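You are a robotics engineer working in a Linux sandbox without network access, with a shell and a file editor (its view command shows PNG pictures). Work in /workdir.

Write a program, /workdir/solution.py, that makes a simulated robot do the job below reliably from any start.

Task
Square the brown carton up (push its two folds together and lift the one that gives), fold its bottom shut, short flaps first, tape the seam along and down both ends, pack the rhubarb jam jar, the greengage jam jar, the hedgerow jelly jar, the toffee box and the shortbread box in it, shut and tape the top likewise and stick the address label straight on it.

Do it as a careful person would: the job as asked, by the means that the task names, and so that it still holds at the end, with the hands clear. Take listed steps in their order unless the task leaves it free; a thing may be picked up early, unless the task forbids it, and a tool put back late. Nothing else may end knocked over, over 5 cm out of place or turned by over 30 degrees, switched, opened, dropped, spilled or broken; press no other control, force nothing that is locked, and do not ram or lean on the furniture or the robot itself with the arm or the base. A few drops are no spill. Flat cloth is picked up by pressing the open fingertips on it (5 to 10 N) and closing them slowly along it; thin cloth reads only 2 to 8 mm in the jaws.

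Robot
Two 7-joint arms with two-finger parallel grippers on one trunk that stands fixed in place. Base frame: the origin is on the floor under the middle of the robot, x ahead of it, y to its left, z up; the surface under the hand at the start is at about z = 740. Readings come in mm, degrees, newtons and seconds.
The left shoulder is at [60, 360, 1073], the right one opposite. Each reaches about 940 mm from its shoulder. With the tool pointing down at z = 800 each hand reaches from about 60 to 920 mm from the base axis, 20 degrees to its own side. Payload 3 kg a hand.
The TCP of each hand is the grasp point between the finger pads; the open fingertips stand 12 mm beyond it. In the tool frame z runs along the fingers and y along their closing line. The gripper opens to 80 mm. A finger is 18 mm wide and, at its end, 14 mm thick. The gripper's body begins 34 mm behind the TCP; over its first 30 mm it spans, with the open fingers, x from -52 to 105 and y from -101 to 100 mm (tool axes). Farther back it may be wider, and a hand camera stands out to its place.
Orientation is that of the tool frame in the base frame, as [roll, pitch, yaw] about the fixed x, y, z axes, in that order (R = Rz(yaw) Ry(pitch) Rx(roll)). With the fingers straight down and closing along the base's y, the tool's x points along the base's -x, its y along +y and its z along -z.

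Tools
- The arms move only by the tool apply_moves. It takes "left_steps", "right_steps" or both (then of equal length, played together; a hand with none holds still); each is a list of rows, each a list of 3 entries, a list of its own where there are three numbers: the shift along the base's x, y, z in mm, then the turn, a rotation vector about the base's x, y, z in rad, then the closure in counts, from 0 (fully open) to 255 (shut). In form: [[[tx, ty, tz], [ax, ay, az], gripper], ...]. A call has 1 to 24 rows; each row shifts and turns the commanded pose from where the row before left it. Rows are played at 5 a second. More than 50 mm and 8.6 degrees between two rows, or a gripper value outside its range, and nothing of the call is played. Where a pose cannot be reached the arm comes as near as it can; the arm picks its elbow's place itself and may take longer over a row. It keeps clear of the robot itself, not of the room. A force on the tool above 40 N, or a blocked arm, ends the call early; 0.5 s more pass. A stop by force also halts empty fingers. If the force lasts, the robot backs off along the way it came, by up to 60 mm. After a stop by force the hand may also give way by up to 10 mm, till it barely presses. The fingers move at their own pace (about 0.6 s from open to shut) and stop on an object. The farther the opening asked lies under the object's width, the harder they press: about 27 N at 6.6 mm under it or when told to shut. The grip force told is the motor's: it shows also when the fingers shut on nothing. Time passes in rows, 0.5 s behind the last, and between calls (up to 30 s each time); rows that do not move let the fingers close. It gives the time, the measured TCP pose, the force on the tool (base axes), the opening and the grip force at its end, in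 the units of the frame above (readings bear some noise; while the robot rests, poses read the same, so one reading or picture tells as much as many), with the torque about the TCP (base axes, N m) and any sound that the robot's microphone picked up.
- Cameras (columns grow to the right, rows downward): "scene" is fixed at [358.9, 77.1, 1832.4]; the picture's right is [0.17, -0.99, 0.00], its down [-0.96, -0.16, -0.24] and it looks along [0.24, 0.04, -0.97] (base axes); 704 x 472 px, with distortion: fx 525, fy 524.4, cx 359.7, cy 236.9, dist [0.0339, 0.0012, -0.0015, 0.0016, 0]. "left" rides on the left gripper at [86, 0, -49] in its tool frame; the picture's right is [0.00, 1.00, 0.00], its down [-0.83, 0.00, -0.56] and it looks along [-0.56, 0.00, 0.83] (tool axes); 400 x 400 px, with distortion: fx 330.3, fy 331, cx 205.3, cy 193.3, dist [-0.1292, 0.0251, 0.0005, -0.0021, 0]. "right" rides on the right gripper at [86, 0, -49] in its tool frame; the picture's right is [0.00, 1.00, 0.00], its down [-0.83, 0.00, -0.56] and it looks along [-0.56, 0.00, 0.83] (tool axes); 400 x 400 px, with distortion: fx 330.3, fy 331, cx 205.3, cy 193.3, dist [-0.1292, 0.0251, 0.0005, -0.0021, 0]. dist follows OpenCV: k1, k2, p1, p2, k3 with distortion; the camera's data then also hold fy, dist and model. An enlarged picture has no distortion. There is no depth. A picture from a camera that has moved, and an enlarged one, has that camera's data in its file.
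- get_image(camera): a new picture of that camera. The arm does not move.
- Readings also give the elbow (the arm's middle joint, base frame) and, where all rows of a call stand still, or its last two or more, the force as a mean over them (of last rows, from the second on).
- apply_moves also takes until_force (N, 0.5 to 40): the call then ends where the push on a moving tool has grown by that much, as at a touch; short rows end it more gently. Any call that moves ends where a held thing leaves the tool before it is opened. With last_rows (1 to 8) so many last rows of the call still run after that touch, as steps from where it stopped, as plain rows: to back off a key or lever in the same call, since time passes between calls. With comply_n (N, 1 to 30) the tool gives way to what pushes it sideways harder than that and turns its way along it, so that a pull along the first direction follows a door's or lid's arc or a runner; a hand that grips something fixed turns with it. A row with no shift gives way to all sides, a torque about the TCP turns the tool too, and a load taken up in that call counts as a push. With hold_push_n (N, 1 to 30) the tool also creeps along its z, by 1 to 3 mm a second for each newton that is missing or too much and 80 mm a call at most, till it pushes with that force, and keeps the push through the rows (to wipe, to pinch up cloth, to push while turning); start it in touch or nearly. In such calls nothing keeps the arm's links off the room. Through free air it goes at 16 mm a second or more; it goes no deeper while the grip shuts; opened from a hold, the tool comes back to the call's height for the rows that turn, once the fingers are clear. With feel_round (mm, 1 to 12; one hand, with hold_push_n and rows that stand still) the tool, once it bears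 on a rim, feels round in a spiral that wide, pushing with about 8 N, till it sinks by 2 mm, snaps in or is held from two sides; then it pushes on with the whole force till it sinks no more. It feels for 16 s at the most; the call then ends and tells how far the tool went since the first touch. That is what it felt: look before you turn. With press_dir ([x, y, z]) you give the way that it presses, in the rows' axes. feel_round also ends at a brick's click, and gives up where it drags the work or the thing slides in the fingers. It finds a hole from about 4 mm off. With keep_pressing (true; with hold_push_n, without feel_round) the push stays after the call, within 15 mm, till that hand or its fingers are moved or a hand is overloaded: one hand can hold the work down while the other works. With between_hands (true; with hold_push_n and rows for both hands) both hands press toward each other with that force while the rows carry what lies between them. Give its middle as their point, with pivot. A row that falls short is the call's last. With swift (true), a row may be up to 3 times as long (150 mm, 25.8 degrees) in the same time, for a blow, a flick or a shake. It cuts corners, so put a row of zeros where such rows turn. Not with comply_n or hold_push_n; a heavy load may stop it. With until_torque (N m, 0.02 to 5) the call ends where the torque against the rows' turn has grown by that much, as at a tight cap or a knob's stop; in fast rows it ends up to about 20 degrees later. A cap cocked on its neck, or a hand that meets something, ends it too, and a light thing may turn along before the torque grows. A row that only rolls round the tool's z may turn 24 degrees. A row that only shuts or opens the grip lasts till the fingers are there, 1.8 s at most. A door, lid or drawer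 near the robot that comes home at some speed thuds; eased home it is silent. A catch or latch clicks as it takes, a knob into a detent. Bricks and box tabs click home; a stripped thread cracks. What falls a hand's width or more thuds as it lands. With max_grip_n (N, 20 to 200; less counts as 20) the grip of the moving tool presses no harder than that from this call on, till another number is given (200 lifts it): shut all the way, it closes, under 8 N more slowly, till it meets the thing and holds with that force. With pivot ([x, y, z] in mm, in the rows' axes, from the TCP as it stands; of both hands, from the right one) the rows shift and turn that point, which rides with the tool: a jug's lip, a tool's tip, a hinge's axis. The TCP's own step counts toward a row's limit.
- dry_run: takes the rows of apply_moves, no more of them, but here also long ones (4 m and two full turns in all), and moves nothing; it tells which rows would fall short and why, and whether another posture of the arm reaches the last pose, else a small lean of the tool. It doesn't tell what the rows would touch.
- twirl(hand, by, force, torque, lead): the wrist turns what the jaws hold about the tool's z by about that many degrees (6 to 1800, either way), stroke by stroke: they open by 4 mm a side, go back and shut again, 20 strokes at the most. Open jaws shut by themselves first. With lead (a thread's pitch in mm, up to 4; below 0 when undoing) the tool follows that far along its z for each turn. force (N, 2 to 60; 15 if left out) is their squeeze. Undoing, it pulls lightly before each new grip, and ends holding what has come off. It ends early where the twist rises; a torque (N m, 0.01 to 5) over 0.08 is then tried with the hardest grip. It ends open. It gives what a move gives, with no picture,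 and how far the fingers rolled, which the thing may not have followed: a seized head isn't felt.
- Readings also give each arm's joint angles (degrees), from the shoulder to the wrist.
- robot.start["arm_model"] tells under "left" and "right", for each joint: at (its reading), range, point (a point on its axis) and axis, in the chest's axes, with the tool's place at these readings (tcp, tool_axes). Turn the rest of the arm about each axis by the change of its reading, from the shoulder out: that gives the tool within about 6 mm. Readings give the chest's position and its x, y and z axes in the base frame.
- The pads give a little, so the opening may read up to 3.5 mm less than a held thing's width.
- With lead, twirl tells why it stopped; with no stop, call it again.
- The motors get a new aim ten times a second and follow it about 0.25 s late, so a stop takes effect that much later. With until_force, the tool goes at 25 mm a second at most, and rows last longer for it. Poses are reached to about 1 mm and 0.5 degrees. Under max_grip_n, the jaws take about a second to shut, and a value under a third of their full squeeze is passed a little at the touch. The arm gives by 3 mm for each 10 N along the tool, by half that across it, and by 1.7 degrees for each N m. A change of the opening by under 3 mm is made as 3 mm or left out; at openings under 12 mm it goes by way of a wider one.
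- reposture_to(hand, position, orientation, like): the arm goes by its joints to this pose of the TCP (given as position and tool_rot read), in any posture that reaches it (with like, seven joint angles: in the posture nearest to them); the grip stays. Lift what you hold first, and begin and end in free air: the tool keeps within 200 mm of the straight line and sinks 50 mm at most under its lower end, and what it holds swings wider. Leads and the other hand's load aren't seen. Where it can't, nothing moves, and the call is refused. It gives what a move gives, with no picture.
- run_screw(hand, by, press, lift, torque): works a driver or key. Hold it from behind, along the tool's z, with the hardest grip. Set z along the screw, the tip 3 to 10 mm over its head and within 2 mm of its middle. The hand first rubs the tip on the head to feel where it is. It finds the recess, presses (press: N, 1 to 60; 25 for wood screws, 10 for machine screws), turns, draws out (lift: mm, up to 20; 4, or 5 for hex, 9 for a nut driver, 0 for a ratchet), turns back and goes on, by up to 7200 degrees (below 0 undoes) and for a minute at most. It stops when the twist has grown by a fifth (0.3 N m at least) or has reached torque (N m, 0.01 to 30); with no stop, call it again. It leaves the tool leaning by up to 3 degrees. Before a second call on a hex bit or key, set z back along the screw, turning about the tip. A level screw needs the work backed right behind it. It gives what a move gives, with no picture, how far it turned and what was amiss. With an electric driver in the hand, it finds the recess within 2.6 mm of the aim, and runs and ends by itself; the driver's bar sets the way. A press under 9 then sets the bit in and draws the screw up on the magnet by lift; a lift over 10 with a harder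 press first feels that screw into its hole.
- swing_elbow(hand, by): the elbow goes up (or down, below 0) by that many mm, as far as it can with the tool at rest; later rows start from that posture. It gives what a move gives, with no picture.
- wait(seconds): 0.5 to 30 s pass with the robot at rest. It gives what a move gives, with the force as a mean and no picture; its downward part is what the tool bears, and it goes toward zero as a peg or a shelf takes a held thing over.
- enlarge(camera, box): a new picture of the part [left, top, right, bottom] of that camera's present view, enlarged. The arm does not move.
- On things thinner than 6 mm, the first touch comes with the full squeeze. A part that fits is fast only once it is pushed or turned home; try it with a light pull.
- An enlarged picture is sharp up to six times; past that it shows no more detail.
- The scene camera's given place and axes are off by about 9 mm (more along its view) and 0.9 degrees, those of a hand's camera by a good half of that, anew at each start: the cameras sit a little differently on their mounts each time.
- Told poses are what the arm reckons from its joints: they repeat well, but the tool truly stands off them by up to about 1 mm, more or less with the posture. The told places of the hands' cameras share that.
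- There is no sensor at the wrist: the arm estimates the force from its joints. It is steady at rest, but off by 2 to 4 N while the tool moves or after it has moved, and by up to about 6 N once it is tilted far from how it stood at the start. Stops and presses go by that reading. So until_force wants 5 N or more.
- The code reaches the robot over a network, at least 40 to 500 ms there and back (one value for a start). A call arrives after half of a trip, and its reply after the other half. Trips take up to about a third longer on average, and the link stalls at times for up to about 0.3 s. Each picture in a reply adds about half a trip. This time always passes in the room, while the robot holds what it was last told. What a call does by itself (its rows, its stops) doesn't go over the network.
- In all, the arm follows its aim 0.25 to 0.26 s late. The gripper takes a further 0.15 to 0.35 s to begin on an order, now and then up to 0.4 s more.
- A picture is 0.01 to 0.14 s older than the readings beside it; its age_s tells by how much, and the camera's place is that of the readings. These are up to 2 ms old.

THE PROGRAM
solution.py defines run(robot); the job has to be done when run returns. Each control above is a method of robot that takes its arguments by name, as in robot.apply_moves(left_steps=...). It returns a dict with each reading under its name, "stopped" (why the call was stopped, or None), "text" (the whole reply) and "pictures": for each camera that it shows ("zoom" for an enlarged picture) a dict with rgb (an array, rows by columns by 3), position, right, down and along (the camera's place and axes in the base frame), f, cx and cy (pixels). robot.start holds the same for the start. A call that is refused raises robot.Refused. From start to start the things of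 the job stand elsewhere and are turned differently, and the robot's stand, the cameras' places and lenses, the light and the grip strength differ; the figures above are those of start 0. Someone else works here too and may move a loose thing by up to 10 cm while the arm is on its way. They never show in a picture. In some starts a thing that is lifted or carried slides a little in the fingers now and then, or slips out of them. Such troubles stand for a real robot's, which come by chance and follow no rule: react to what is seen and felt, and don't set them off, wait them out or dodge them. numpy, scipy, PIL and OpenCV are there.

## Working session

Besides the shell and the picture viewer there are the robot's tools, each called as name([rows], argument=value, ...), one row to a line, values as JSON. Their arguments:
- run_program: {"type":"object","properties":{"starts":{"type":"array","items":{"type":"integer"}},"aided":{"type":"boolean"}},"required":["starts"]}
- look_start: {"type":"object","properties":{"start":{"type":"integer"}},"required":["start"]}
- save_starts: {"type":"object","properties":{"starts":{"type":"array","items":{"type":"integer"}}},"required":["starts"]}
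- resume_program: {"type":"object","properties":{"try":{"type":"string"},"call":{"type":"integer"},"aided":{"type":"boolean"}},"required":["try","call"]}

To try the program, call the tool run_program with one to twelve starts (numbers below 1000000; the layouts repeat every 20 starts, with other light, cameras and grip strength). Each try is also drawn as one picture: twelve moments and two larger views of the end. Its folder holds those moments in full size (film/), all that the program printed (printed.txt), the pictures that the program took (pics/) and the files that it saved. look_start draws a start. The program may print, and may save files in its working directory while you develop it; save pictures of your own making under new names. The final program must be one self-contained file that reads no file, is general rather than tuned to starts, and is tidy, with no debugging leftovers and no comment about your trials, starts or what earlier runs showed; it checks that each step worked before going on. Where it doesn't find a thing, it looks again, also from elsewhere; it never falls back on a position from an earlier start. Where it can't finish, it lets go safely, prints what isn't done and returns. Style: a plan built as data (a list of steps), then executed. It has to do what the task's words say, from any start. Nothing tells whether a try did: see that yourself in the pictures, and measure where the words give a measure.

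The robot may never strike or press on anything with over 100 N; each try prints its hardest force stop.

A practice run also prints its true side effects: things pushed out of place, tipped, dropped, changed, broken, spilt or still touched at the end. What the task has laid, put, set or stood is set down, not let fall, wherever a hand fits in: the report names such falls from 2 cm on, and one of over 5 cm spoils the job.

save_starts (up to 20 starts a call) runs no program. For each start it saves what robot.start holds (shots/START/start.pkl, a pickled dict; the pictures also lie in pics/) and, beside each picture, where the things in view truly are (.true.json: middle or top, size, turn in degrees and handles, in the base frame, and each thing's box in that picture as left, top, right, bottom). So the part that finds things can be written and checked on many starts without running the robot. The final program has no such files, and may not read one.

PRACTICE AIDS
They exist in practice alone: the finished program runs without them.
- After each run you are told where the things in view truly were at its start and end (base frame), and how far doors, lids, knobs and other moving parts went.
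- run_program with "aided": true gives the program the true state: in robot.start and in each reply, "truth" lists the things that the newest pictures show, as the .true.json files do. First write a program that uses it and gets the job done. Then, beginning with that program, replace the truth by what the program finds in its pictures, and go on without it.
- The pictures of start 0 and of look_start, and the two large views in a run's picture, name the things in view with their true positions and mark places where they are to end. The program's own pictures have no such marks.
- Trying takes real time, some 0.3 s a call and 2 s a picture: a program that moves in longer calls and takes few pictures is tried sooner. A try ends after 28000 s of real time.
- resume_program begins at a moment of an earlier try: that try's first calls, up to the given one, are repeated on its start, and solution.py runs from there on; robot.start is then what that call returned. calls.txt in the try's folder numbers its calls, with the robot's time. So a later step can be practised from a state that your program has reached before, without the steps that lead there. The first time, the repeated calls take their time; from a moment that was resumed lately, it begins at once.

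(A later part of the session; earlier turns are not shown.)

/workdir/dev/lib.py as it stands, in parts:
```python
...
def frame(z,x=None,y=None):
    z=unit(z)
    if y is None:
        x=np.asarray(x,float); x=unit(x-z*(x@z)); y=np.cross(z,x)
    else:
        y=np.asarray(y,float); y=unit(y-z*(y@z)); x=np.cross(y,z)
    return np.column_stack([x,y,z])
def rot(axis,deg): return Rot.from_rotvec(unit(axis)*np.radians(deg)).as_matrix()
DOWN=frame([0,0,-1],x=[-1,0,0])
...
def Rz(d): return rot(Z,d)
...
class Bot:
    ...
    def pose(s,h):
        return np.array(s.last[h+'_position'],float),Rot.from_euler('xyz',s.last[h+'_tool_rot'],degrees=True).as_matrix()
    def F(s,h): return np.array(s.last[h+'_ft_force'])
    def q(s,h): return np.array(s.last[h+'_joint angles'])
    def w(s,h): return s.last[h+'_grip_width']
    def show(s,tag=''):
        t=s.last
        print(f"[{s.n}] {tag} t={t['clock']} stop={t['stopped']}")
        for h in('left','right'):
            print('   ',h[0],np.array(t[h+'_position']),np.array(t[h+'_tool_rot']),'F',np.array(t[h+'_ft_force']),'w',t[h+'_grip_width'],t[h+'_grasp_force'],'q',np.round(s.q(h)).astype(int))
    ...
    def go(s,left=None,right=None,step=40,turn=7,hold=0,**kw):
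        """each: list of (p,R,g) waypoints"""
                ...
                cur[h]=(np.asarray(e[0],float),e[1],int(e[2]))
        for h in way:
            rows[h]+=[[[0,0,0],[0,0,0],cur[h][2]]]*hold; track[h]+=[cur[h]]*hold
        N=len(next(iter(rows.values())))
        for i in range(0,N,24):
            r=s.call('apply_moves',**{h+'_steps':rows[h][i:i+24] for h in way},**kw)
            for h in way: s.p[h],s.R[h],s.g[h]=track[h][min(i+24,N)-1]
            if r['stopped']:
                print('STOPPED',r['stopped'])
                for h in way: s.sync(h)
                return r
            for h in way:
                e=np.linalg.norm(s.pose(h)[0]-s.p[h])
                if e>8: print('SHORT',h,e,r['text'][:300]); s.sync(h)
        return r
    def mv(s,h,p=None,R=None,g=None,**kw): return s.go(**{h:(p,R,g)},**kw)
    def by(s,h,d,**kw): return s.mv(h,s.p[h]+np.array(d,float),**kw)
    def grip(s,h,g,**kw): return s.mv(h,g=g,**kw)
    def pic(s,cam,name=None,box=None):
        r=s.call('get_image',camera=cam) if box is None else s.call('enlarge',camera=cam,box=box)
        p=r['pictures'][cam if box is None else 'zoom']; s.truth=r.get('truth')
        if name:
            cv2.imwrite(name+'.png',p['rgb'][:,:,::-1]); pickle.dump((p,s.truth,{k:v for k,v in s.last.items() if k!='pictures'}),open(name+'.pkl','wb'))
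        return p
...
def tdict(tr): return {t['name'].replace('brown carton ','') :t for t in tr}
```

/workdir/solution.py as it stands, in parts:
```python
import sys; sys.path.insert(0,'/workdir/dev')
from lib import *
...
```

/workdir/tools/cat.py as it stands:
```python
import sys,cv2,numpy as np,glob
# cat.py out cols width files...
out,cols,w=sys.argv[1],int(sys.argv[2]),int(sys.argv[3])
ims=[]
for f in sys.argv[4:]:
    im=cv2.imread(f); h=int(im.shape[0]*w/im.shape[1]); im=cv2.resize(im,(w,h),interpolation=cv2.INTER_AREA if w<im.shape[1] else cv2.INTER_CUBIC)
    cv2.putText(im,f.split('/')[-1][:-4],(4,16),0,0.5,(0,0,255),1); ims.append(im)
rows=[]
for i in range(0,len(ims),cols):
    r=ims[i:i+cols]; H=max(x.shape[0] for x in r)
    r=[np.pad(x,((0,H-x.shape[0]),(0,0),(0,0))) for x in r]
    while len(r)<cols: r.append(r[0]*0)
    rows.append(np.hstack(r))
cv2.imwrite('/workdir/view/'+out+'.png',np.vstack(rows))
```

run_program(starts=[6])

```text
start 6: the program ran to its end; ended at 15 s after 11 calls; force stops 0; side effects: none; picture: runs/005_start6/film.png
truly, at the start (base frame, mm): brown carton middle [545.0, 95.0, 742.0], turned -90.0 degrees; rhubarb jam jar middle [406.0, 291.0, 771.0], turned -134.0 degrees; brown carton inside top [500.0, 95.0, 823.0], turned -90.0 degrees; greengage jam jar middle [404.0, 392.0, 771.0], turned 61.0 degrees; hedgerow jelly jar middle [760.0, 238.0, 771.0], turned -156.0 degrees; toffee box middle [713.0, 130.0, 770.0], turned -89.0 degrees; shortbread box middle [609.0, 351.0, 767.0], turned -179.0 degrees; address label middle [635.0, -420.0, 815.0], turned -90.0 degrees; brown carton back wall middle [545.0, -65.0, 751.0], turned to 178.0 degrees (shut 90.0, open 0.0); brown carton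 back bottom flap middle [454.0, -65.0, 751.0], turned to 0.0 degrees (shut 90.0, open 0.0); red tape gun middle [569.0, -273.0, 769.0], turned 5.0 degrees; brown carton back top flap middle [636.0, -65.0, 751.0], turned to 0.0 degrees (shut 90.0, open 0.0); brown carton left bottom flap middle [458.0, 130.0, 748.0], turned to 0.0 degrees (shut 90.0, open 0.0); brown carton front bottom flap middle [454.0, 95.0, 742.0], turned to 0.0 degrees (shut 90.0, open 0.0); brown carton left wall middle [545.0, 130.0, 748.0], turned to 2.0 degrees (shut 90.0, open 0.0); brown carton front top flap middle [636.0, 95.0, 742.0], turned to 0.0 degrees (shut 90.0, open 0.0)
truly, at the end (base frame, mm): brown carton middle [545.0, 95.0, 742.0], turned -90.0 degrees; rhubarb jam jar middle [406.0, 291.0, 771.0], turned -134.0 degrees; brown carton inside top [500.0, 95.0, 823.0], turned -90.0 degrees; greengage jam jar middle [404.0, 392.0, 771.0], turned 61.0 degrees; hedgerow jelly jar middle [760.0, 238.0, 771.0], turned -156.0 degrees; toffee box middle [713.0, 130.0, 770.0], turned -89.0 degrees; shortbread box middle [609.0, 351.0, 767.0], turned -179.0 degrees; address label middle [635.0, -420.0, 815.0], turned -90.0 degrees; label feeder middle [661.0, -420.0, 777.0], turned -90.0 degrees; red tape gun middle [569.0, -273.0, 769.0], turned 5.0 degrees; brown carton back top flap middle [636.0, -65.0, 751.0], turned to 0.0 degrees (shut 90.0, open 0.0); brown carton back wall middle [545.0, -65.0, 751.0], turned to 178.0 degrees (shut 90.0, open 0.0); carton leaflet middle [944.0, 15.0, 873.0], turned -90.0 degrees; yellow t-shirt middle [881.0, -632.0, 772.0], its own corners (two of the hem, then the upper outer ends) [[885.0, -711.0, 741.0], [877.0, -639.0, 741.0], [979.0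, -583.0, 741.0], [804.0, -687.0, 741.0]], the middle of its top edge [903.0, -548.0, 745.0], 20% lying open; brown carton back bottom flap middle [454.0, -65.0, 751.0], turned to 0.0 degrees (shut 90.0, open 0.0); brown carton front top flap middle [636.0, 95.0, 742.0], turned to 0.0 degrees (shut 90.0, open 0.0)
truly, parts that move: brown carton back wall turns from 90 (shut) to 0 (open) degrees: 178 at the start, 178 to 178 on the way, 178 at the end; brown carton back bottom flap turns from 90 (shut) to 0 (open) degrees: 0 at the start, 0 to 0 on the way, 0 at the end; brown carton back top flap turns from 90 (shut) to 0 (open) degrees: 0 at the start, 0 to 0 on the way, 0 at the end; brown carton left bottom flap turns from 90 (shut) to 0 (open) degrees: 0 at the start, 0 to 0 on the way, 0 at the end; brown carton front bottom flap turns from 90 (shut) to 0 (open) degrees: 0 at the start, 0 to 0 on the way, 0 at the end; brown carton left wall turns from 90 (shut) to 0 (open) degrees: 2 at the start, 2 to 2 on the way, 2 at the end; brown carton front top flap turns from 90 (shut) to 0 (open) degrees: 0 at the start, 0 to 0 on the way, 0 at the end
SHORT right 21.05031563098709 clock: 10.7
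left_position: [399.7, 599.6, 1049.8]
left_tool_rot: [-180.0, 0.0, 180.0]
left_ft_force: [-0.1, 1.6, -0.4]
left_moment: [-0.2, 0.07, 0.02]
left_grip_width: 79.9
left_grasp_force: 0.0
left_joint angles: [-15.6, -22.7, -18.7, 144.5, -8.4, 57.4, -28.4]
left_elbow: [5.0, 372.1, 1395.0]
right
[7]  t=10.7 stop=None
    l [ 399.7  599.6 1049.8] [-180.    0.  180.] F [-0.1  1.6 -0.4] w 79.9 0.0 q [-16 -23 -19 144  -8  57 -28]
    r [ 739.7 -320.3  888.3] [-179.9  -32.5 -179.9] F [-2.  -0.5  0.1] w 79.9 0.1 q [  5  73  -9  25  10 114   1]
SHORT right 111.83212781863296 clock: 13.0
left_position: [399.6, 599.7, 1049.8]
left_tool_rot: [-180.0, 0.0, 180.0]
left_ft_force: [0.3, -0.2, -0.3]
left_moment: [-0.03, 0.09, -0.01]
left_grip_width: 79.9
left_grasp_force: 0.0
left_joint angles: [-15.7, -22.7, -18.7, 144.5, -8.5, 57.4, -28.4]
left_elbow: [5.0, 372.1, 1395.0]
rig
[9]  t=13.0 stop=None
    l [ 399.6  599.7 1049.8] [-180.    0.  180.] F [ 0.3 -0.2 -0.3] w 79.9 0.0 q [-16 -23 -19 144  -8  57 -28]
    r [ 738.3 -306.   899.3] [-172.7  -31.9  176.1] F [-0.5 -0.3 -0.5] w 79.9 0.1 q [  8  73 -11  25   7 115   5]
SHORT right 81.79525680215814 clock: 14.4
left_position: [400.1, 599.8, 1049.7]
left_tool_rot: [-180.0, 0.0, 180.0]
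left_ft_force: [1.1, 0.5, 0.5]
left_moment: [-0.2, 0.15, -0.11]
left_grip_width: 79.9
left_grasp_force: 0.1
left_joint angles: [-15.6, -22.6, -18.7, 144.4, -8.4, 57.4, -28.4]
left_elbow: [5.0, 372.1, 1395.0]
right_
[10]  t=14.4 stop=None
    l [ 400.1  599.8 1049.7] [-180.    0.  180.] F [1.1 0.5 0.5] w 79.9 0.1 q [-16 -23 -19 144  -8  57 -28]
    r [ 737.8 -291.5  893.4] [-164.9  -30.3  172.5] F [ 0.6 -1.1  0. ] w 79.9 0.0 q [ 12  74 -13  25   4 115   8]
```

```bash
cd /workdir/runs/005*; python3 ../../tools/cat.py a 2 640 z0.png z1.png z2.png z3.png;  python3 ../../tools/cat.py b 3 480 z4.png g1.png g2.png
```

```text
(no output)
```

View /workdir/view/a.png

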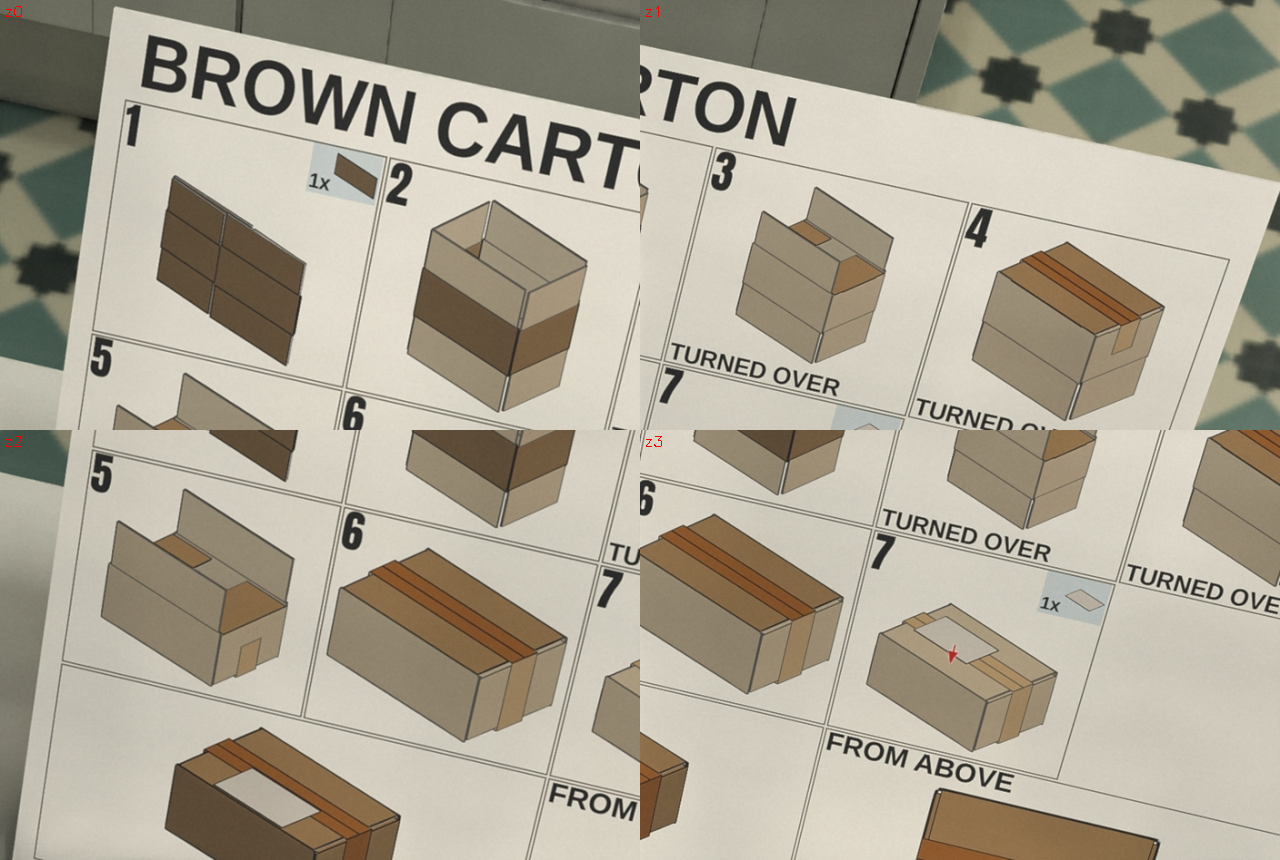

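View /workdir/view/b.png

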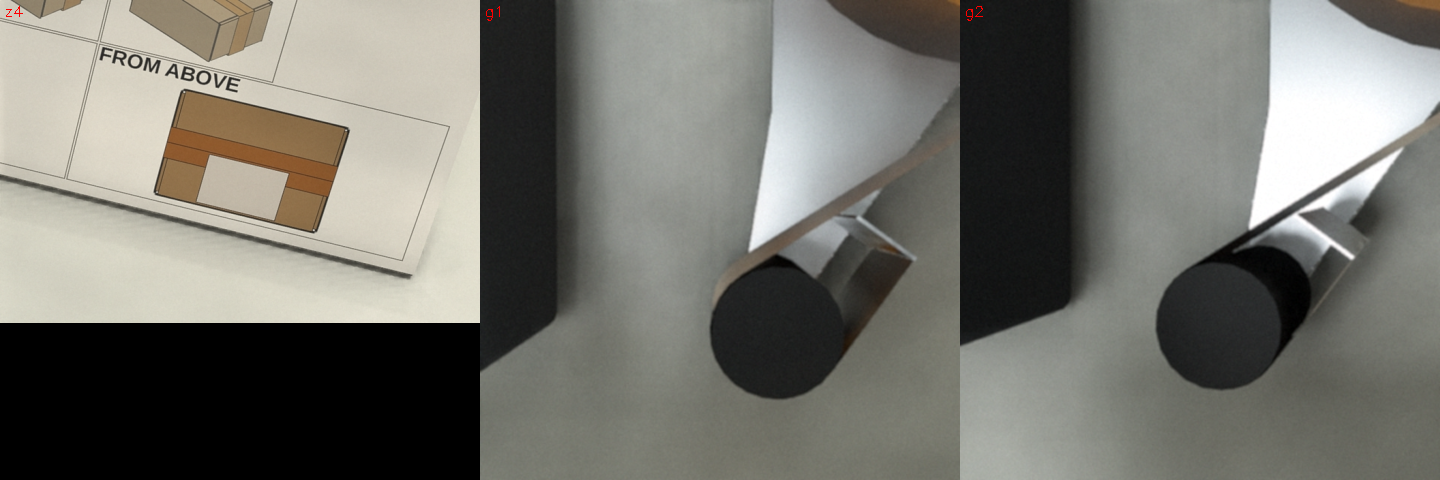

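```bash
cd /workdir; cat >> dev/lib.py <<'E'
def camK(p):
    return np.array([[p['f'],0,p['cx']],[0,p.get('fy',p['f']),p['cy']],[0,0,1.]]),np.array(p.get('dist',np.zeros(5)),float),np.column_stack([p['right'],p['down'],p['along']]),np.array(p['position'],float)
def proj(p,P):
    K,D,R,c=camK(p); Q=(np.asarray(P,float).reshape(-1,3)-c)@R
    return cv2.projectPoints(Q,np.zeros(3),np.zeros(3),K,D)[0].reshape(-1,2)
def rays(p,uv):
    K,D,R,c=camK(p); n=cv2.undistortPoints(np.asarray(uv,float).reshape(-1,1,2),K,D).reshape(-1,2)
    return c,np.c_[n,np.ones(len(n))]@R.T
def back(p,uv,z):
    c,d=rays(p,uv); return c+d*((z-c[2])/d[:,2])[:,None]
def ortho(p,z,x0,x1,y0,y1,res):
    xs=np.arange(x1,x0,-res); ys=np.arange(y1,y0,-res); Yy,Xx=np.meshgrid(ys,xs)
    uv=proj(p,np.c_[Xx.ravel(),Yy.ravel(),np.full(Xx.size,z)]).astype(np.float32).reshape(Xx.shape+(2,))
    return cv2.remap(p['rgb'],uv[...,0],uv[...,1],cv2.INTER_LINEAR)
E
python3 - <<'E'
import sys; sys.path.insert(0,'/workdir/dev')
from lib import *
ims=[]
for i in range(20):
    s=pickle.load(open(f'/workdir/shots/{i}/start.pkl','rb'))
    im=ortho(s['pictures']['scene'],740,200,1200,-700,700,4)[:,:,::-1].copy()
    for x in range(200,1200,200): cv2.line(im,(0,(1200-x)//4),(350,(1200-x)//4),(0,255,255),1)
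    for y in range(-600,700,200): cv2.line(im,((700-y)//4,0),((700-y)//4,250),(0,255,255) if y else (0,0,255),1)
    cv2.putText(im,str(i),(5,25),0,0.8,(0,0,255),2); ims.append(im)
cv2.imwrite('/workdir/view/a.png',np.vstack([np.hstack(ims[j:j+4]) for j in range(0,20,4)]))
p=pickle.load(open('/workdir/runs/004_start3/g1.pkl','rb'))[0]
c=np.array([615,-311,0]); 
def g(u,v,z): return (back(p,[[u*400/700,(v-471)*400/700]],z)[0]-c)@Rz(-1)
for n,a in dict(h0=(319,513,786),h1=(353,513,786),h2=(315,730,786),h3=(351,730,786),rollc=(376,830,794),rollL=(283,830,794),rollR=(469,830,794),hub=(376,831,798),hubL=(351,831,798),roller=(268,1010,795),rollerL=(247,1010,795),blade0=(296,977,795),blade1=(313,992,795),pl=(397,714,741),pl2=(311,740,741),pl3=(280,955,741)).items(): print(n,g(*a))
E
```

```text
h0 [-151.5  -26.5  786. ]
h1 [-151.8   -6.1  786. ]
h2 [-20.8 -26.5 786. ]
h3 [-21.2  -4.8 786. ]
rollc [ 38.4  11.1 794. ]
rollL [ 39.4 -43.5 794. ]
rollR [ 37.3  65.6 794. ]
hub [ 38.8  11.  798. ]
hubL [ 39.1  -3.5 798. ]
roller [144.9 -50.2 795. ]
rollerL [145.2 -62.5 795. ]
blade0 [125.3 -34.1 795. ]
blade1 [133.9 -24.  795. ]
pl [-39.5  25.8 741. ]
pl2 [-20.5 -33.  741. ]
pl3 [127.9 -51.6 741. ]
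```

View /workdir/view/a.png

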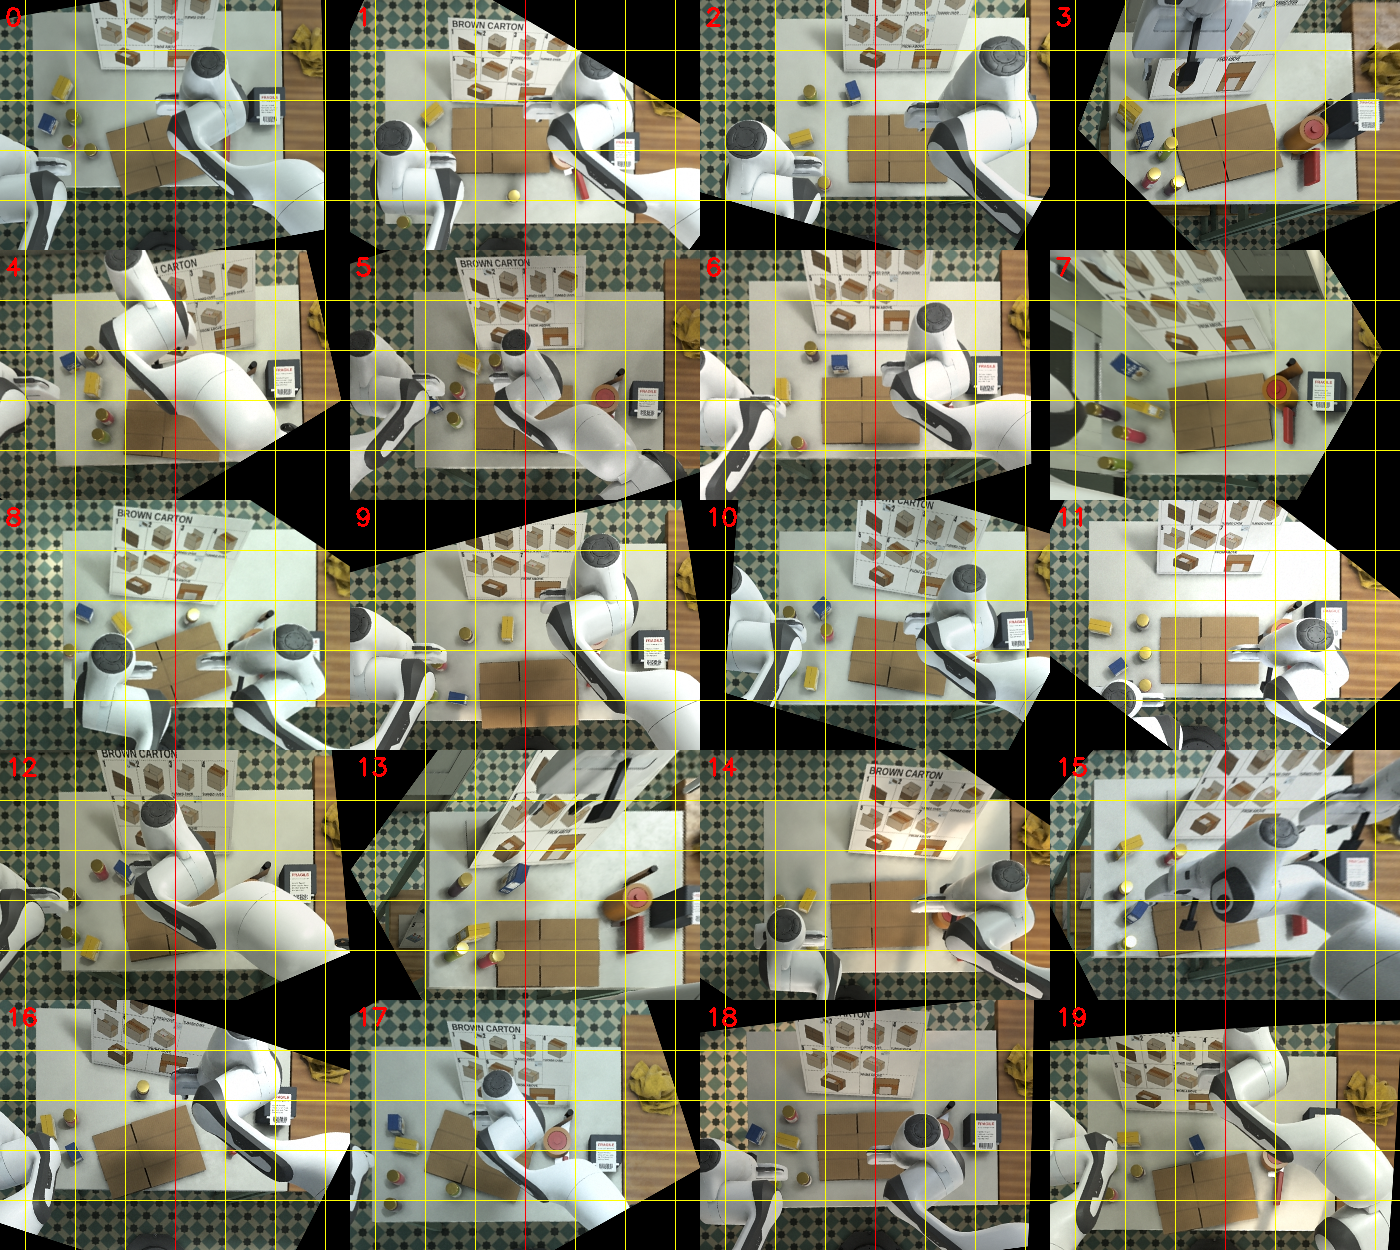

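```bash
cd /workdir; cat >> dev/lib.py <<'E'
def tr(b,tag=''):
    t=b.last.get('truth') or []
    T=tdict(t); c=T.get('brown carton')
    s=' '.join(f"{''.join(w[0] if w not in('back','bottom') else w[:2] for w in n.split())}={v['now']:.0f}" for n,v in sorted(T.items()) if 'now' in v)
    print(f'[{b.n}]',tag,c and (c['centre'],c['yaw'],c['tilt']),s,'FL',b.F('left'),'FR',b.F('right'))
    return T
E
cat > solution.py <<'E'
import sys; sys.path.insert(0,'/workdir/dev')
from lib import *
def run(robot):
    b=Bot(robot)
    b.go(left=([595,250,1000],DOWN),right=([595,-120,900],DOWN))
    b.mv('right',[595,-120,775]); tr(b)
    r=b.by('right',[0,0,-25],until_force=10); tr(b); b.show()
    b.by('right',[0,45,0],step=15); tr(b); b.show()
    b.by('right',[0,0,100]); 
    b.pic('scene','s0'); b.grip('right',64);T=tr(b)
    c=np.array(T['brown carton']['centre']); yl=c[1]+115; yr=c[1]-275
    RL=frame([0,-1,-1],x=[0,-1,1]); 
    RR=frame([0,0,-1],x=[0,-1,0])
    b.go(left=([c[0],yl+40,900],RL,64),right=([c[0],yr-20,900],RR,64)); b.show()
    b.go(left=([c[0],yl+22,800],RL,64),right=([c[0],yr-14,830],RR,64)); b.show()
    b.pic('scene','s1'); b.pic('left','l1'); b.pic('right','r1')
E
```

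```text
(no output)
```

run_program(starts=[2], aided=true)

```text
start 2: the program ran to its end; ended at 17 s after 12 calls; force stops 0; side effects: none; picture: runs/006_start2/film.png
truly, at the start (base frame, mm): brown carton middle [595.0, -5.0, 742.0], turned -90.0 degrees; rhubarb jam jar middle [456.0, 200.0, 771.0], turned -66.0 degrees; brown carton inside top [550.0, -5.0, 823.0], turned -90.0 degrees; greengage jam jar middle [794.0, 251.0, 771.0], turned 114.0 degrees; hedgerow jelly jar middle [548.0, 253.0, 771.0], turned -152.0 degrees; toffee box middle [800.0, 90.0, 770.0], turned 20.0 degrees; shortbread box middle [628.0, 288.0, 767.0], turned 106.0 degrees; brown carton back wall middle [595.0, -165.0, 751.0], turned to 178.0 degrees (shut 90.0, open 0.0); brown carton back bottom flap middle [504.0, -165.0, 751.0], turned to 0.0 degrees (shut 90.0, open 0.0); brown carton back top flap middle [686.0, -165.0, 751.0], turned to 0.0 degrees (shut 90.0, open 0.0); brown carton front bottom flap middle [504.0, -5.0, 742.0], turned to 0.0 degrees (shut 90.0, open 0.0); brown carton left wall middle [595.0, 30.0, 748.0], turned to 2.0 degrees (shut 90.0, open 0.0); brown carton left bottom flap middle [508.0, 30.0, 748.0], turned to 0.0 degrees (shut 90.0, open 0.0); brown carton front top flap middle [686.0, -5.0, 742.0], turned to 0.0 degrees (shut 90.0, open 0.0); brown carton left top flap middle [682.0, 30.0, 748.0], turned to 0.0 degrees (shut 90.0, open 0.0); red tape gun middle [619.0, -373.0, 769.0], turned 5.0 degrees
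truly, at the end (base frame, mm): brown carton middle [595.0, -4.0, 742.0], turned -90.0 degrees; rhubarb jam jar middle [456.0, 200.0, 771.0], turned -66.0 degrees; brown carton inside top [551.0, -4.0, 823.0], turned -90.0 degrees; greengage jam jar middle [794.0, 251.0, 771.0], turned 114.0 degrees; hedgerow jelly jar middle [548.0, 253.0, 771.0], turned -152.0 degrees; toffee box middle [800.0, 90.0, 770.0], turned 20.0 degrees; address label middle [685.0, -520.0, 815.0], turned -90.0 degrees; red tape gun middle [619.0, -373.0, 769.0], turned 5.0 degrees; brown carton left wall middle [595.0, 31.0, 748.0], turned to 2.0 degrees (shut 90.0, open 0.0); brown carton right wall middle [595.0, -199.0, 745.0], turned to 2.0 degrees (shut 90.0, open 0.0); brown carton left top flap middle [683.0, 31.0, 748.0], turned to 0.0 degrees (shut 90.0, open 0.0); brown carton left bottom flap middle [508.0, 31.0, 748.0], turned to 0.0 degrees (shut 90.0, open 0.0); brown carton back wall middle [595.0, -164.0, 751.0], turned to 178.0 degrees (shut 90.0, open 0.0); brown carton right bottom flap middle [508.0, -199.0, 745.0], turned to -0.0 degrees (shut 90.0, open 0.0); brown carton front top flap middle [686.0, -4.0, 742.0], turned to 0.0 degrees (shut 90.0, open 0.0); brown carton front bottom flap middle [504.0, -4.0, 742.0], turned to 0.0 degrees (shut 90.0, open 0.0)
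truly, parts that move: brown carton back wall turns from 90 (shut) to 0 (open) degrees: 178 at the start, 178 to 178 on the way, 178 at the end; brown carton back bottom flap turns from 90 (shut) to 0 (open) degrees: 0 at the start, 0 to 0 on the way, 0 at the end; brown carton back top flap turns from 90 (shut) to 0 (open) degrees: 0 at the start, 0 to 0 on the way, 0 at the end; brown carton front bottom flap turns from 90 (shut) to 0 (open) degrees: 0 at the start, 0 to 0 on the way, 0 at the end; brown carton left wall turns from 90 (shut) to 0 (open) degrees: 2 at the start, 2 to 2 on the way, 2 at the end; brown carton left bottom flap turns from 90 (shut) to 0 (open) degrees: 0 at the start, 0 to 0 on the way, 0 at the end; brown carton front top flap turns from 90 (shut) to 0 (open) degrees: 0 at the start, 0 to 0 on the way, 0 at the end; brown carton left top flap turns from 90 (shut) to 0 (open) degrees: 0 at the start, 0 to 0 on the way, 0 at the end
[2]  ([595.0, -5.0, 742.0], -90.0, 0) babof=0 batf=0 baw=178 fbof=0 ftf=0 lbof=0 ltf=0 lw=2 FL [ 1.5  0.3 -0.8] FR [1.1 0.3 0.7]
STOPPED stopped in row 1 (right hand): the force on the tool changed by as much as was asked; the commanded pose now lies on the row's line, as far along as the tool got
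[3]  ([595.0, -5.0, 742.0], -90.0, 0) babof=0 batf=0 baw=178 fbof=0 ftf=0 lbof=0 ltf=0 lw=2 FL [ 1.2  0.3 -0.6] FR [ 0.2 -0.4  1.3]
[3]  t=5.5 stop=stopped in row 1 (right hand): the force on the tool changed by as much as was asked; the commanded pose now lies on the row's line, as far along as the tool got
    l [595.1 250.1 999.9] [-180.    0.  180.] F [ 1.2  0.3 -0.6] w 80.1 0.1 q [  4   4   8 124  -1  51  12]
    r [ 595.3 -120.2  765.5] [-180.    0.  180.] F [ 0.2 -0.4  1.3] w 80.1 0.1 q [ 20  36   4 117  -5  27  28]
[4]  ([595.0, -4.0, 742.0], -90.0, 0) babof=0 batf=0 baw=178 fbof=0 ftf=0 lbof=0 ltf=0 lw=2 FL [ 1.2  0.  -0.9] FR [-0.2 -0.1 -0.7]
[4]  t=6.8 stop=None
    l [595.1 250.  999.9] [-180.    0.  180.] F [ 1.2  0.  -0.9] w 80.1 0.1 q [  4   4   8 124  -1  51  12]
    r [594.6 -75.3 765.2] [-179.9    0.   180. ] F [-0.2 -0.1 -0.7] w 80.1 0.2 q [ 24  38   4 113  -5  29  32]
[7]  ([595.0, -4.0, 742.0], -90.0, 0) babof=0 batf=0 baw=178 fbof=0 ftf=0 lbof=0 ltf=0 lw=2 FL [ 1.7  0.  -0.1] FR [ 0.9  0.7 -0.7]
[8]  t=14.3 stop=None
    l [595.4 151.2 899.8] [-179.7  -45.2  -90.2] F [-0.3 -1.4  1.3] w 59.9 0.0 q [  1  20  12 124  63  46  52]
    r [ 594.4 -299.   900. ] [-179.7    0.2  -90.1] F [-0.3  0.5  0. ] w 59.9 0.1 q [ -8  13  15 130  -5  37 -80]
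[9]  t=15.9 stop=None
    l [595.8 133.  799.1] [179.8 -45.1 -89.8] F [ 0.1 -2.1 -1.7] w 59.9 0.0 q [  2  34  14 119  69  39  43]
    r [ 595.  -292.8  829.8] [-179.7    0.2  -90.1] F [-0.4  0.8 -0.7] w 59.9 0.1 q [ -6  23  13 130 -10  28 -76]
```

```bash
cd /workdir/runs/006*; python3 ../../tools/cat.py a 3 460 s1.png l1.png r1.png; python3 -c "
import cv2;print(cv2.imread('film.png').shape,cv2.imread('film/00_0s.png').shape)"; ls film
```

```text
(1000, 1280, 3) (400, 640, 3)
00_0s.png
01_0s.png
02_5s.png
03_5s.png
04_8s.png
05_8s.png
06_14s.png
07_14s.png
08_16s.png
09_16s.png
10_17s.png
11_17s.png
```

View /workdir/runs/006_start2/film.png

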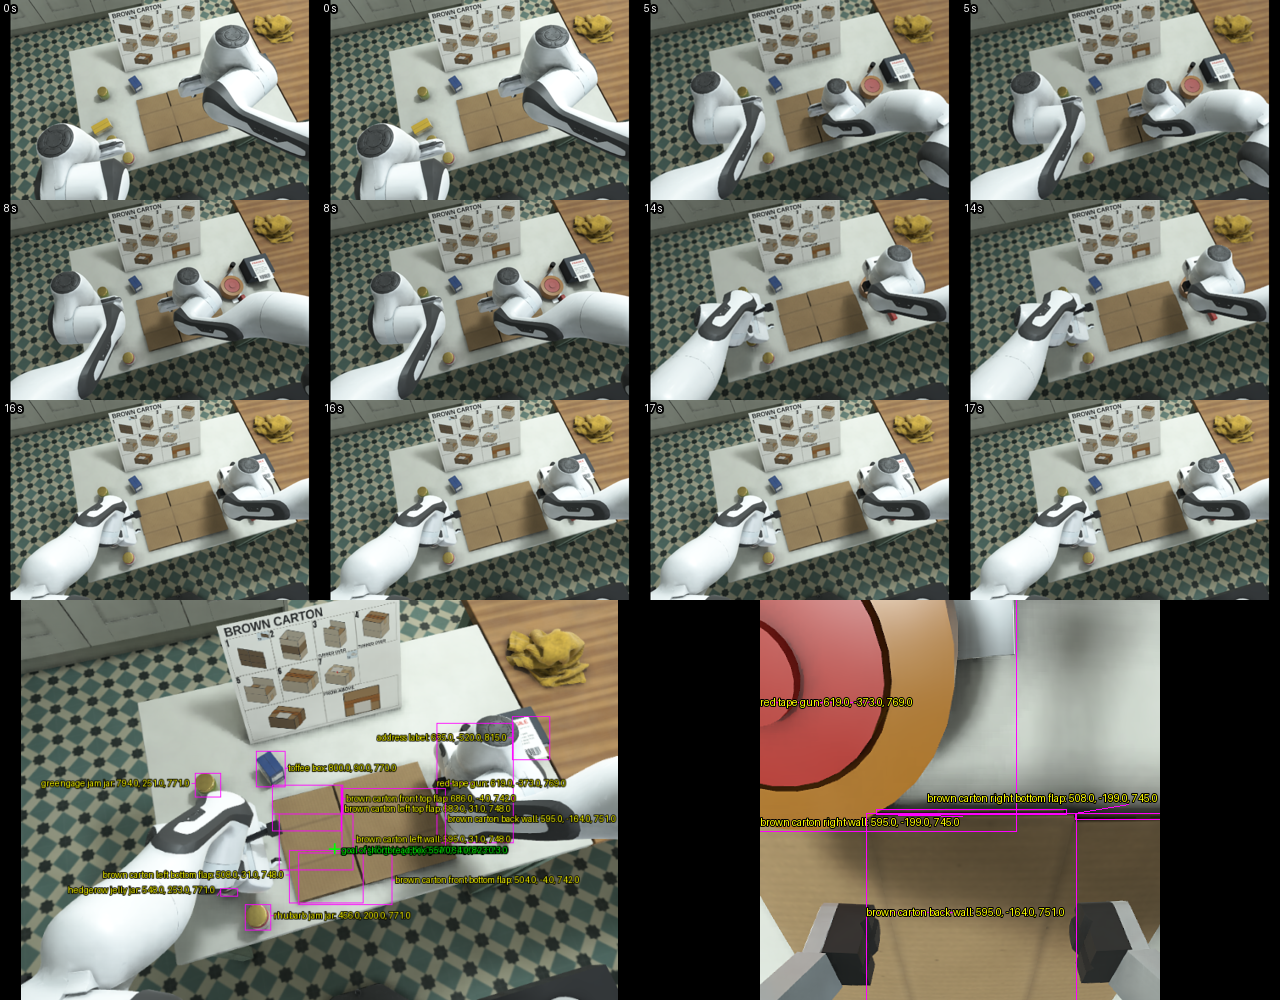

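save_starts(starts=[20,21,22,23,24,25,26,27,28,29,30,31,32,33,34,35,36,37,38,39])

```text
shots/20: start.pkl, pics/000_scene.true.json, pics/000_right.true.json, pics/000_left.true.json
shots/21: start.pkl, pics/000_scene.true.json, pics/000_right.true.json, pics/000_left.true.json
shots/22: start.pkl, pics/000_scene.true.json, pics/000_right.true.json, pics/000_left.true.json
shots/23: start.pkl, pics/000_scene.true.json, pics/000_right.true.json, pics/000_left.true.json
shots/24: start.pkl, pics/000_scene.true.json, pics/000_right.true.json, pics/000_left.true.json
shots/25: start.pkl, pics/000_scene.true.json, pics/000_right.true.json, pics/000_left.true.json
shots/26: start.pkl, pics/000_scene.true.json, pics/000_right.true.json, pics/000_left.true.json
shots/27: start.pkl, pics/000_scene.true.json, pics/000_right.true.json, pics/000_left.true.json
shots/28: start.pkl, pics/000_scene.true.json, pics/000_right.true.json, pics/000_left.true.json
shots/29: start.pkl, pics/000_scene.true.json, pics/000_right.true.json, pics/000_left.true.json
shots/30: start.pkl, pics/000_scene.true.json, pics/000_right.true.json, pics/000_left.true.json
shots/31: start.pkl, pics/000_scene.true.json, pics/000_right.true.json, pics/000_left.true.json
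shots/32: start.pkl, pics/000_scene.true.json, pics/000_right.true.json, pics/000_left.true.json
shots/33: start.pkl, pics/000_scene.true.json, pics/000_right.true.json, pics/000_left.true.json
shots/34: start.pkl, pics/000_scene.true.json, pics/000_right.true.json, pics/000_left.true.json
shots/35: start.pkl, pics/000_scene.true.json, pics/000_right.true.json, pics/000_left.true.json
shots/36: start.pkl, pics/000_scene.true.json, pics/000_right.true.json, pics/000_left.true.json
shots/37: start.pkl, pics/000_scene.true.json, pics/000_right.true.json, pics/000_left.true.json
shots/38: start.pkl, pics/000_scene.true.json, pics/000_right.true.json, pics/000_left.true.json
shots/39: start.pkl, pics/000_scene.true.json, pics/000_right.true.json, pics/000_left.true.json
```

```bash
cd /workdir; python3 -c "
import pickle
for i in range(20,40):
    s=pickle.load(open(f'shots/{i}/start.pkl','rb'))
    p=s['pictures']['scene']
    print(i,s['left_position'],p['position'],p['along'].round(2),p['f'], s['pictures']['left']['f'], s['pictures']['left']['cx'], s['pictures']['left']['dist'])
"
```

```text
20 [499.5, 478.4, 1038.0] [ 472.1  318.  1815.9] [ 0.19 -0.24 -0.95] 524.1 330.3 205.3 [-0.1292  0.0251  0.0005 -0.0021  0.    ]
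21 [426.7, 386.1, 1040.9] [ 267.5   50.1 1925.3] [ 0.19 -0.04 -0.98] 529.1 330.3 205.3 [-0.1292  0.0251  0.0005 -0.0021  0.    ]
22 [514.8, 209.9, 1047.1] [ 404.6  -80.1 1818.9] [ 0.2   0.03 -0.98] 523.3 330.3 205.3 [-0.1292  0.0251  0.0005 -0.0021  0.    ]
23 [490.4, 261.5, 1073.8] [ 389.4 -742.1 1527.1] [ 0.22  0.69 -0.69] 463.3 330.3 205.3 [-0.1292  0.0251  0.0005 -0.0021  0.    ]
24 [285.2, 714.4, 1036.1] [ 159.3  288.6 1926.3] [ 0.35 -0.16 -0.92] 578.4 330.3 205.3 [-0.1292  0.0251  0.0005 -0.0021  0.    ]
25 [483.0, 370.4, 1082.3] [ 216.2  131.6 1767.1] [ 0.24 -0.07 -0.97] 543.6 330.3 205.3 [-0.1292  0.0251  0.0005 -0.0021  0.    ]
26 [555.9, 331.1, 1023.8] [ 374.3  -51.9 1900. ] [ 0.1   0.14 -0.99] 535.0 330.3 205.3 [-0.1292  0.0251  0.0005 -0.0021  0.    ]
27 [471.4, 416.7, 996.2] [ 274.8  103.6 1858. ] [ 0.24 -0.04 -0.97] 592.8 330.3 205.3 [-0.1292  0.0251  0.0005 -0.0021  0.    ]
28 [466.0, 358.0, 1075.3] [ 129.3 -127.2 2160.4] [ 0.33  0.12 -0.94] 639.2 330.3 205.3 [-0.1292  0.0251  0.0005 -0.0021  0.    ]
29 [445.9, 385.2, 1070.9] [ 322.4   39.4 1886. ] [ 0.11 -0.04 -0.99] 415.3 330.3 205.3 [-0.1292  0.0251  0.0005 -0.0021  0.    ]
30 [505.0, 250.5, 992.6] [ 342.2  148.6 1870.8] [ 0.28 -0.17 -0.95] 639.2 330.3 205.3 [-0.1292  0.0251  0.0005 -0.0021  0.    ]
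31 [447.1, 474.0, 1014.0] [ 451.8  151.2 1854.1] [ 0.14 -0.04 -0.99] 496.4 330.3 205.3 [-0.1292  0.0251  0.0005 -0.0021  0.    ]
32 [441.8, 295.4, 997.9] [ 124.9  325.8 2147.2] [ 0.29 -0.21 -0.93] 639.2 330.3 205.3 [-0.1292  0.0251  0.0005 -0.0021  0.    ]
33 [433.5, 305.9, 1038.7] [ 125.3 -147.5 2192.4] [ 0.24  0.07 -0.97] 639.2 330.3 205.3 [-0.1292  0.0251  0.0005 -0.0021  0.    ]
34 [463.4, 368.6, 1067.0] [ 145.7  -44.  2170.9] [ 0.29  0.02 -0.96] 639.2 330.3 205.3 [-0.1292  0.0251  0.0005 -0.0021  0.    ]
35 [467.5, 419.9, 1062.6] [ 354.3  -77.7 1880.4] [ 0.08  0.19 -0.98] 479.6 330.3 205.3 [-0.1292  0.0251  0.0005 -0.0021  0.    ]
36 [421.6, 424.4, 1026.6] [-253.2 1180.8 2020.9] [ 0.47 -0.57 -0.68] 639.2 330.3 205.3 [-0.1292  0.0251  0.0005 -0.0021  0.    ]
37 [435.3, 535.1, 1098.1] [ 279.2  127.4 1823.9] [ 0.19  0.02 -0.98] 516.5 330.3 205.3 [-0.1292  0.0251  0.0005 -0.0021  0.    ]
38 [416.0, 385.7, 1010.6] [ 135.2 -225.5 2146.3] [ 0.32  0.24 -0.92] 639.2 330.3 205.3 [-0.1292  0.0251  0.0005 -0.0021  0.    ]
39 [412.4, 391.3, 1028.7] [ 119.3   96.7 1847. ] [ 0.27 -0.04 -0.96] 556.3 330.3 205.3 [-0.1292  0.0251  0.0005 -0.0021  0.    ]
```

```bash
cd /workdir; cat > solution.py <<'E'
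import sys; sys.path.insert(0,'/workdir/dev')
from lib import *
import lib
def run(robot):
    b=Bot(robot)
    # start 9: free table near (620,-50)? use right hand
    b.go(left=([400,600,1050],DOWN,255),right=([650,-80,950],DOWN,255))
    out=[]
    def touch(R,z0,tag,p=[640,-80]):
        b.mv('right',p+[z0+30],R); b.mv('right',p+[z0],R)
        r=b.by('right',[0,0,-110],until_force=6,step=10)
        out.append((tag,round(b.pose('right')[0][2]-740,1),r['stopped'] and r['stopped'][:60],b.q('right').round().tolist()))
        b.by('right',[0,0,70])
    touch(DOWN,770,'0')
    for a in (20,35,45,55,65,80):
        touch(rot(Y,a)@DOWN,830,f'cam-up?{a}',[560,-80])
    for a in (20,30,40,50):
        touch(rot(Y,-a)@DOWN,830,f'cam-down?{a}',[680,-80])
    for o in out: print(o)
E
python3 - <<'E'
import sys; sys.path.insert(0,'/workdir/dev')
from lib import *
print(rot(Y,30)@DOWN*10)
E
```

```text
[[-8.7  0.  -5. ]
 [ 0.  10.   0. ]
 [ 5.   0.  -8.7]]
```

```bash
cd /workdir; cat > solution.py <<'E'
import sys; sys.path.insert(0,'/workdir/dev')
from lib import *
import lib
def run(robot):
    b=Bot(robot)
    b.go(left=([400,600,1050],DOWN,255),right=([650,-80,950],DOWN,255))
    out=[]
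    def touch(R,z0,tag,p=[700,-80]):
        b.mv('right',p+[z0+30],R); b.mv('right',p+[z0],R)
        r=b.by('right',[0,0,-110],until_force=7,step=8)
        out.append((tag,round(b.pose('right')[0][2]-740,1),r['stopped'] and r['stopped'][:60],b.q('right').round().tolist()))
        b.by('right',[0,0,70])
    touch(DOWN,770,'0')
    for a in (20,30,40,55):
        touch(rot(Y,-a)@DOWN,830,f'cam-down{a}')
    b.mv('right',[650,-80,950],DOWN)
    b.mv('right',R=Rz(90)@DOWN);b.mv('right',R=Rz(180)@DOWN)
    for a in (20,35,45,55,65,75,85):
        touch(rot(Y,-a)@Rz(180)@DOWN,790 if a<60 else 830,f'cam-up{a}',[720,-80])
    for o in out: print(o)
E
sed -i "s/print('STOPPED',r\['stopped'\])/print('STOP',r['stopped'][:75]) if 'as much as was asked' not in r['stopped'] else 0/; s/print('SHORT',h,e,r\['text'\]\[:300\])/print('SHORT',s.n,h,round(e),s.q(h).round())/" dev/lib.py
```

```text
(no output)
```

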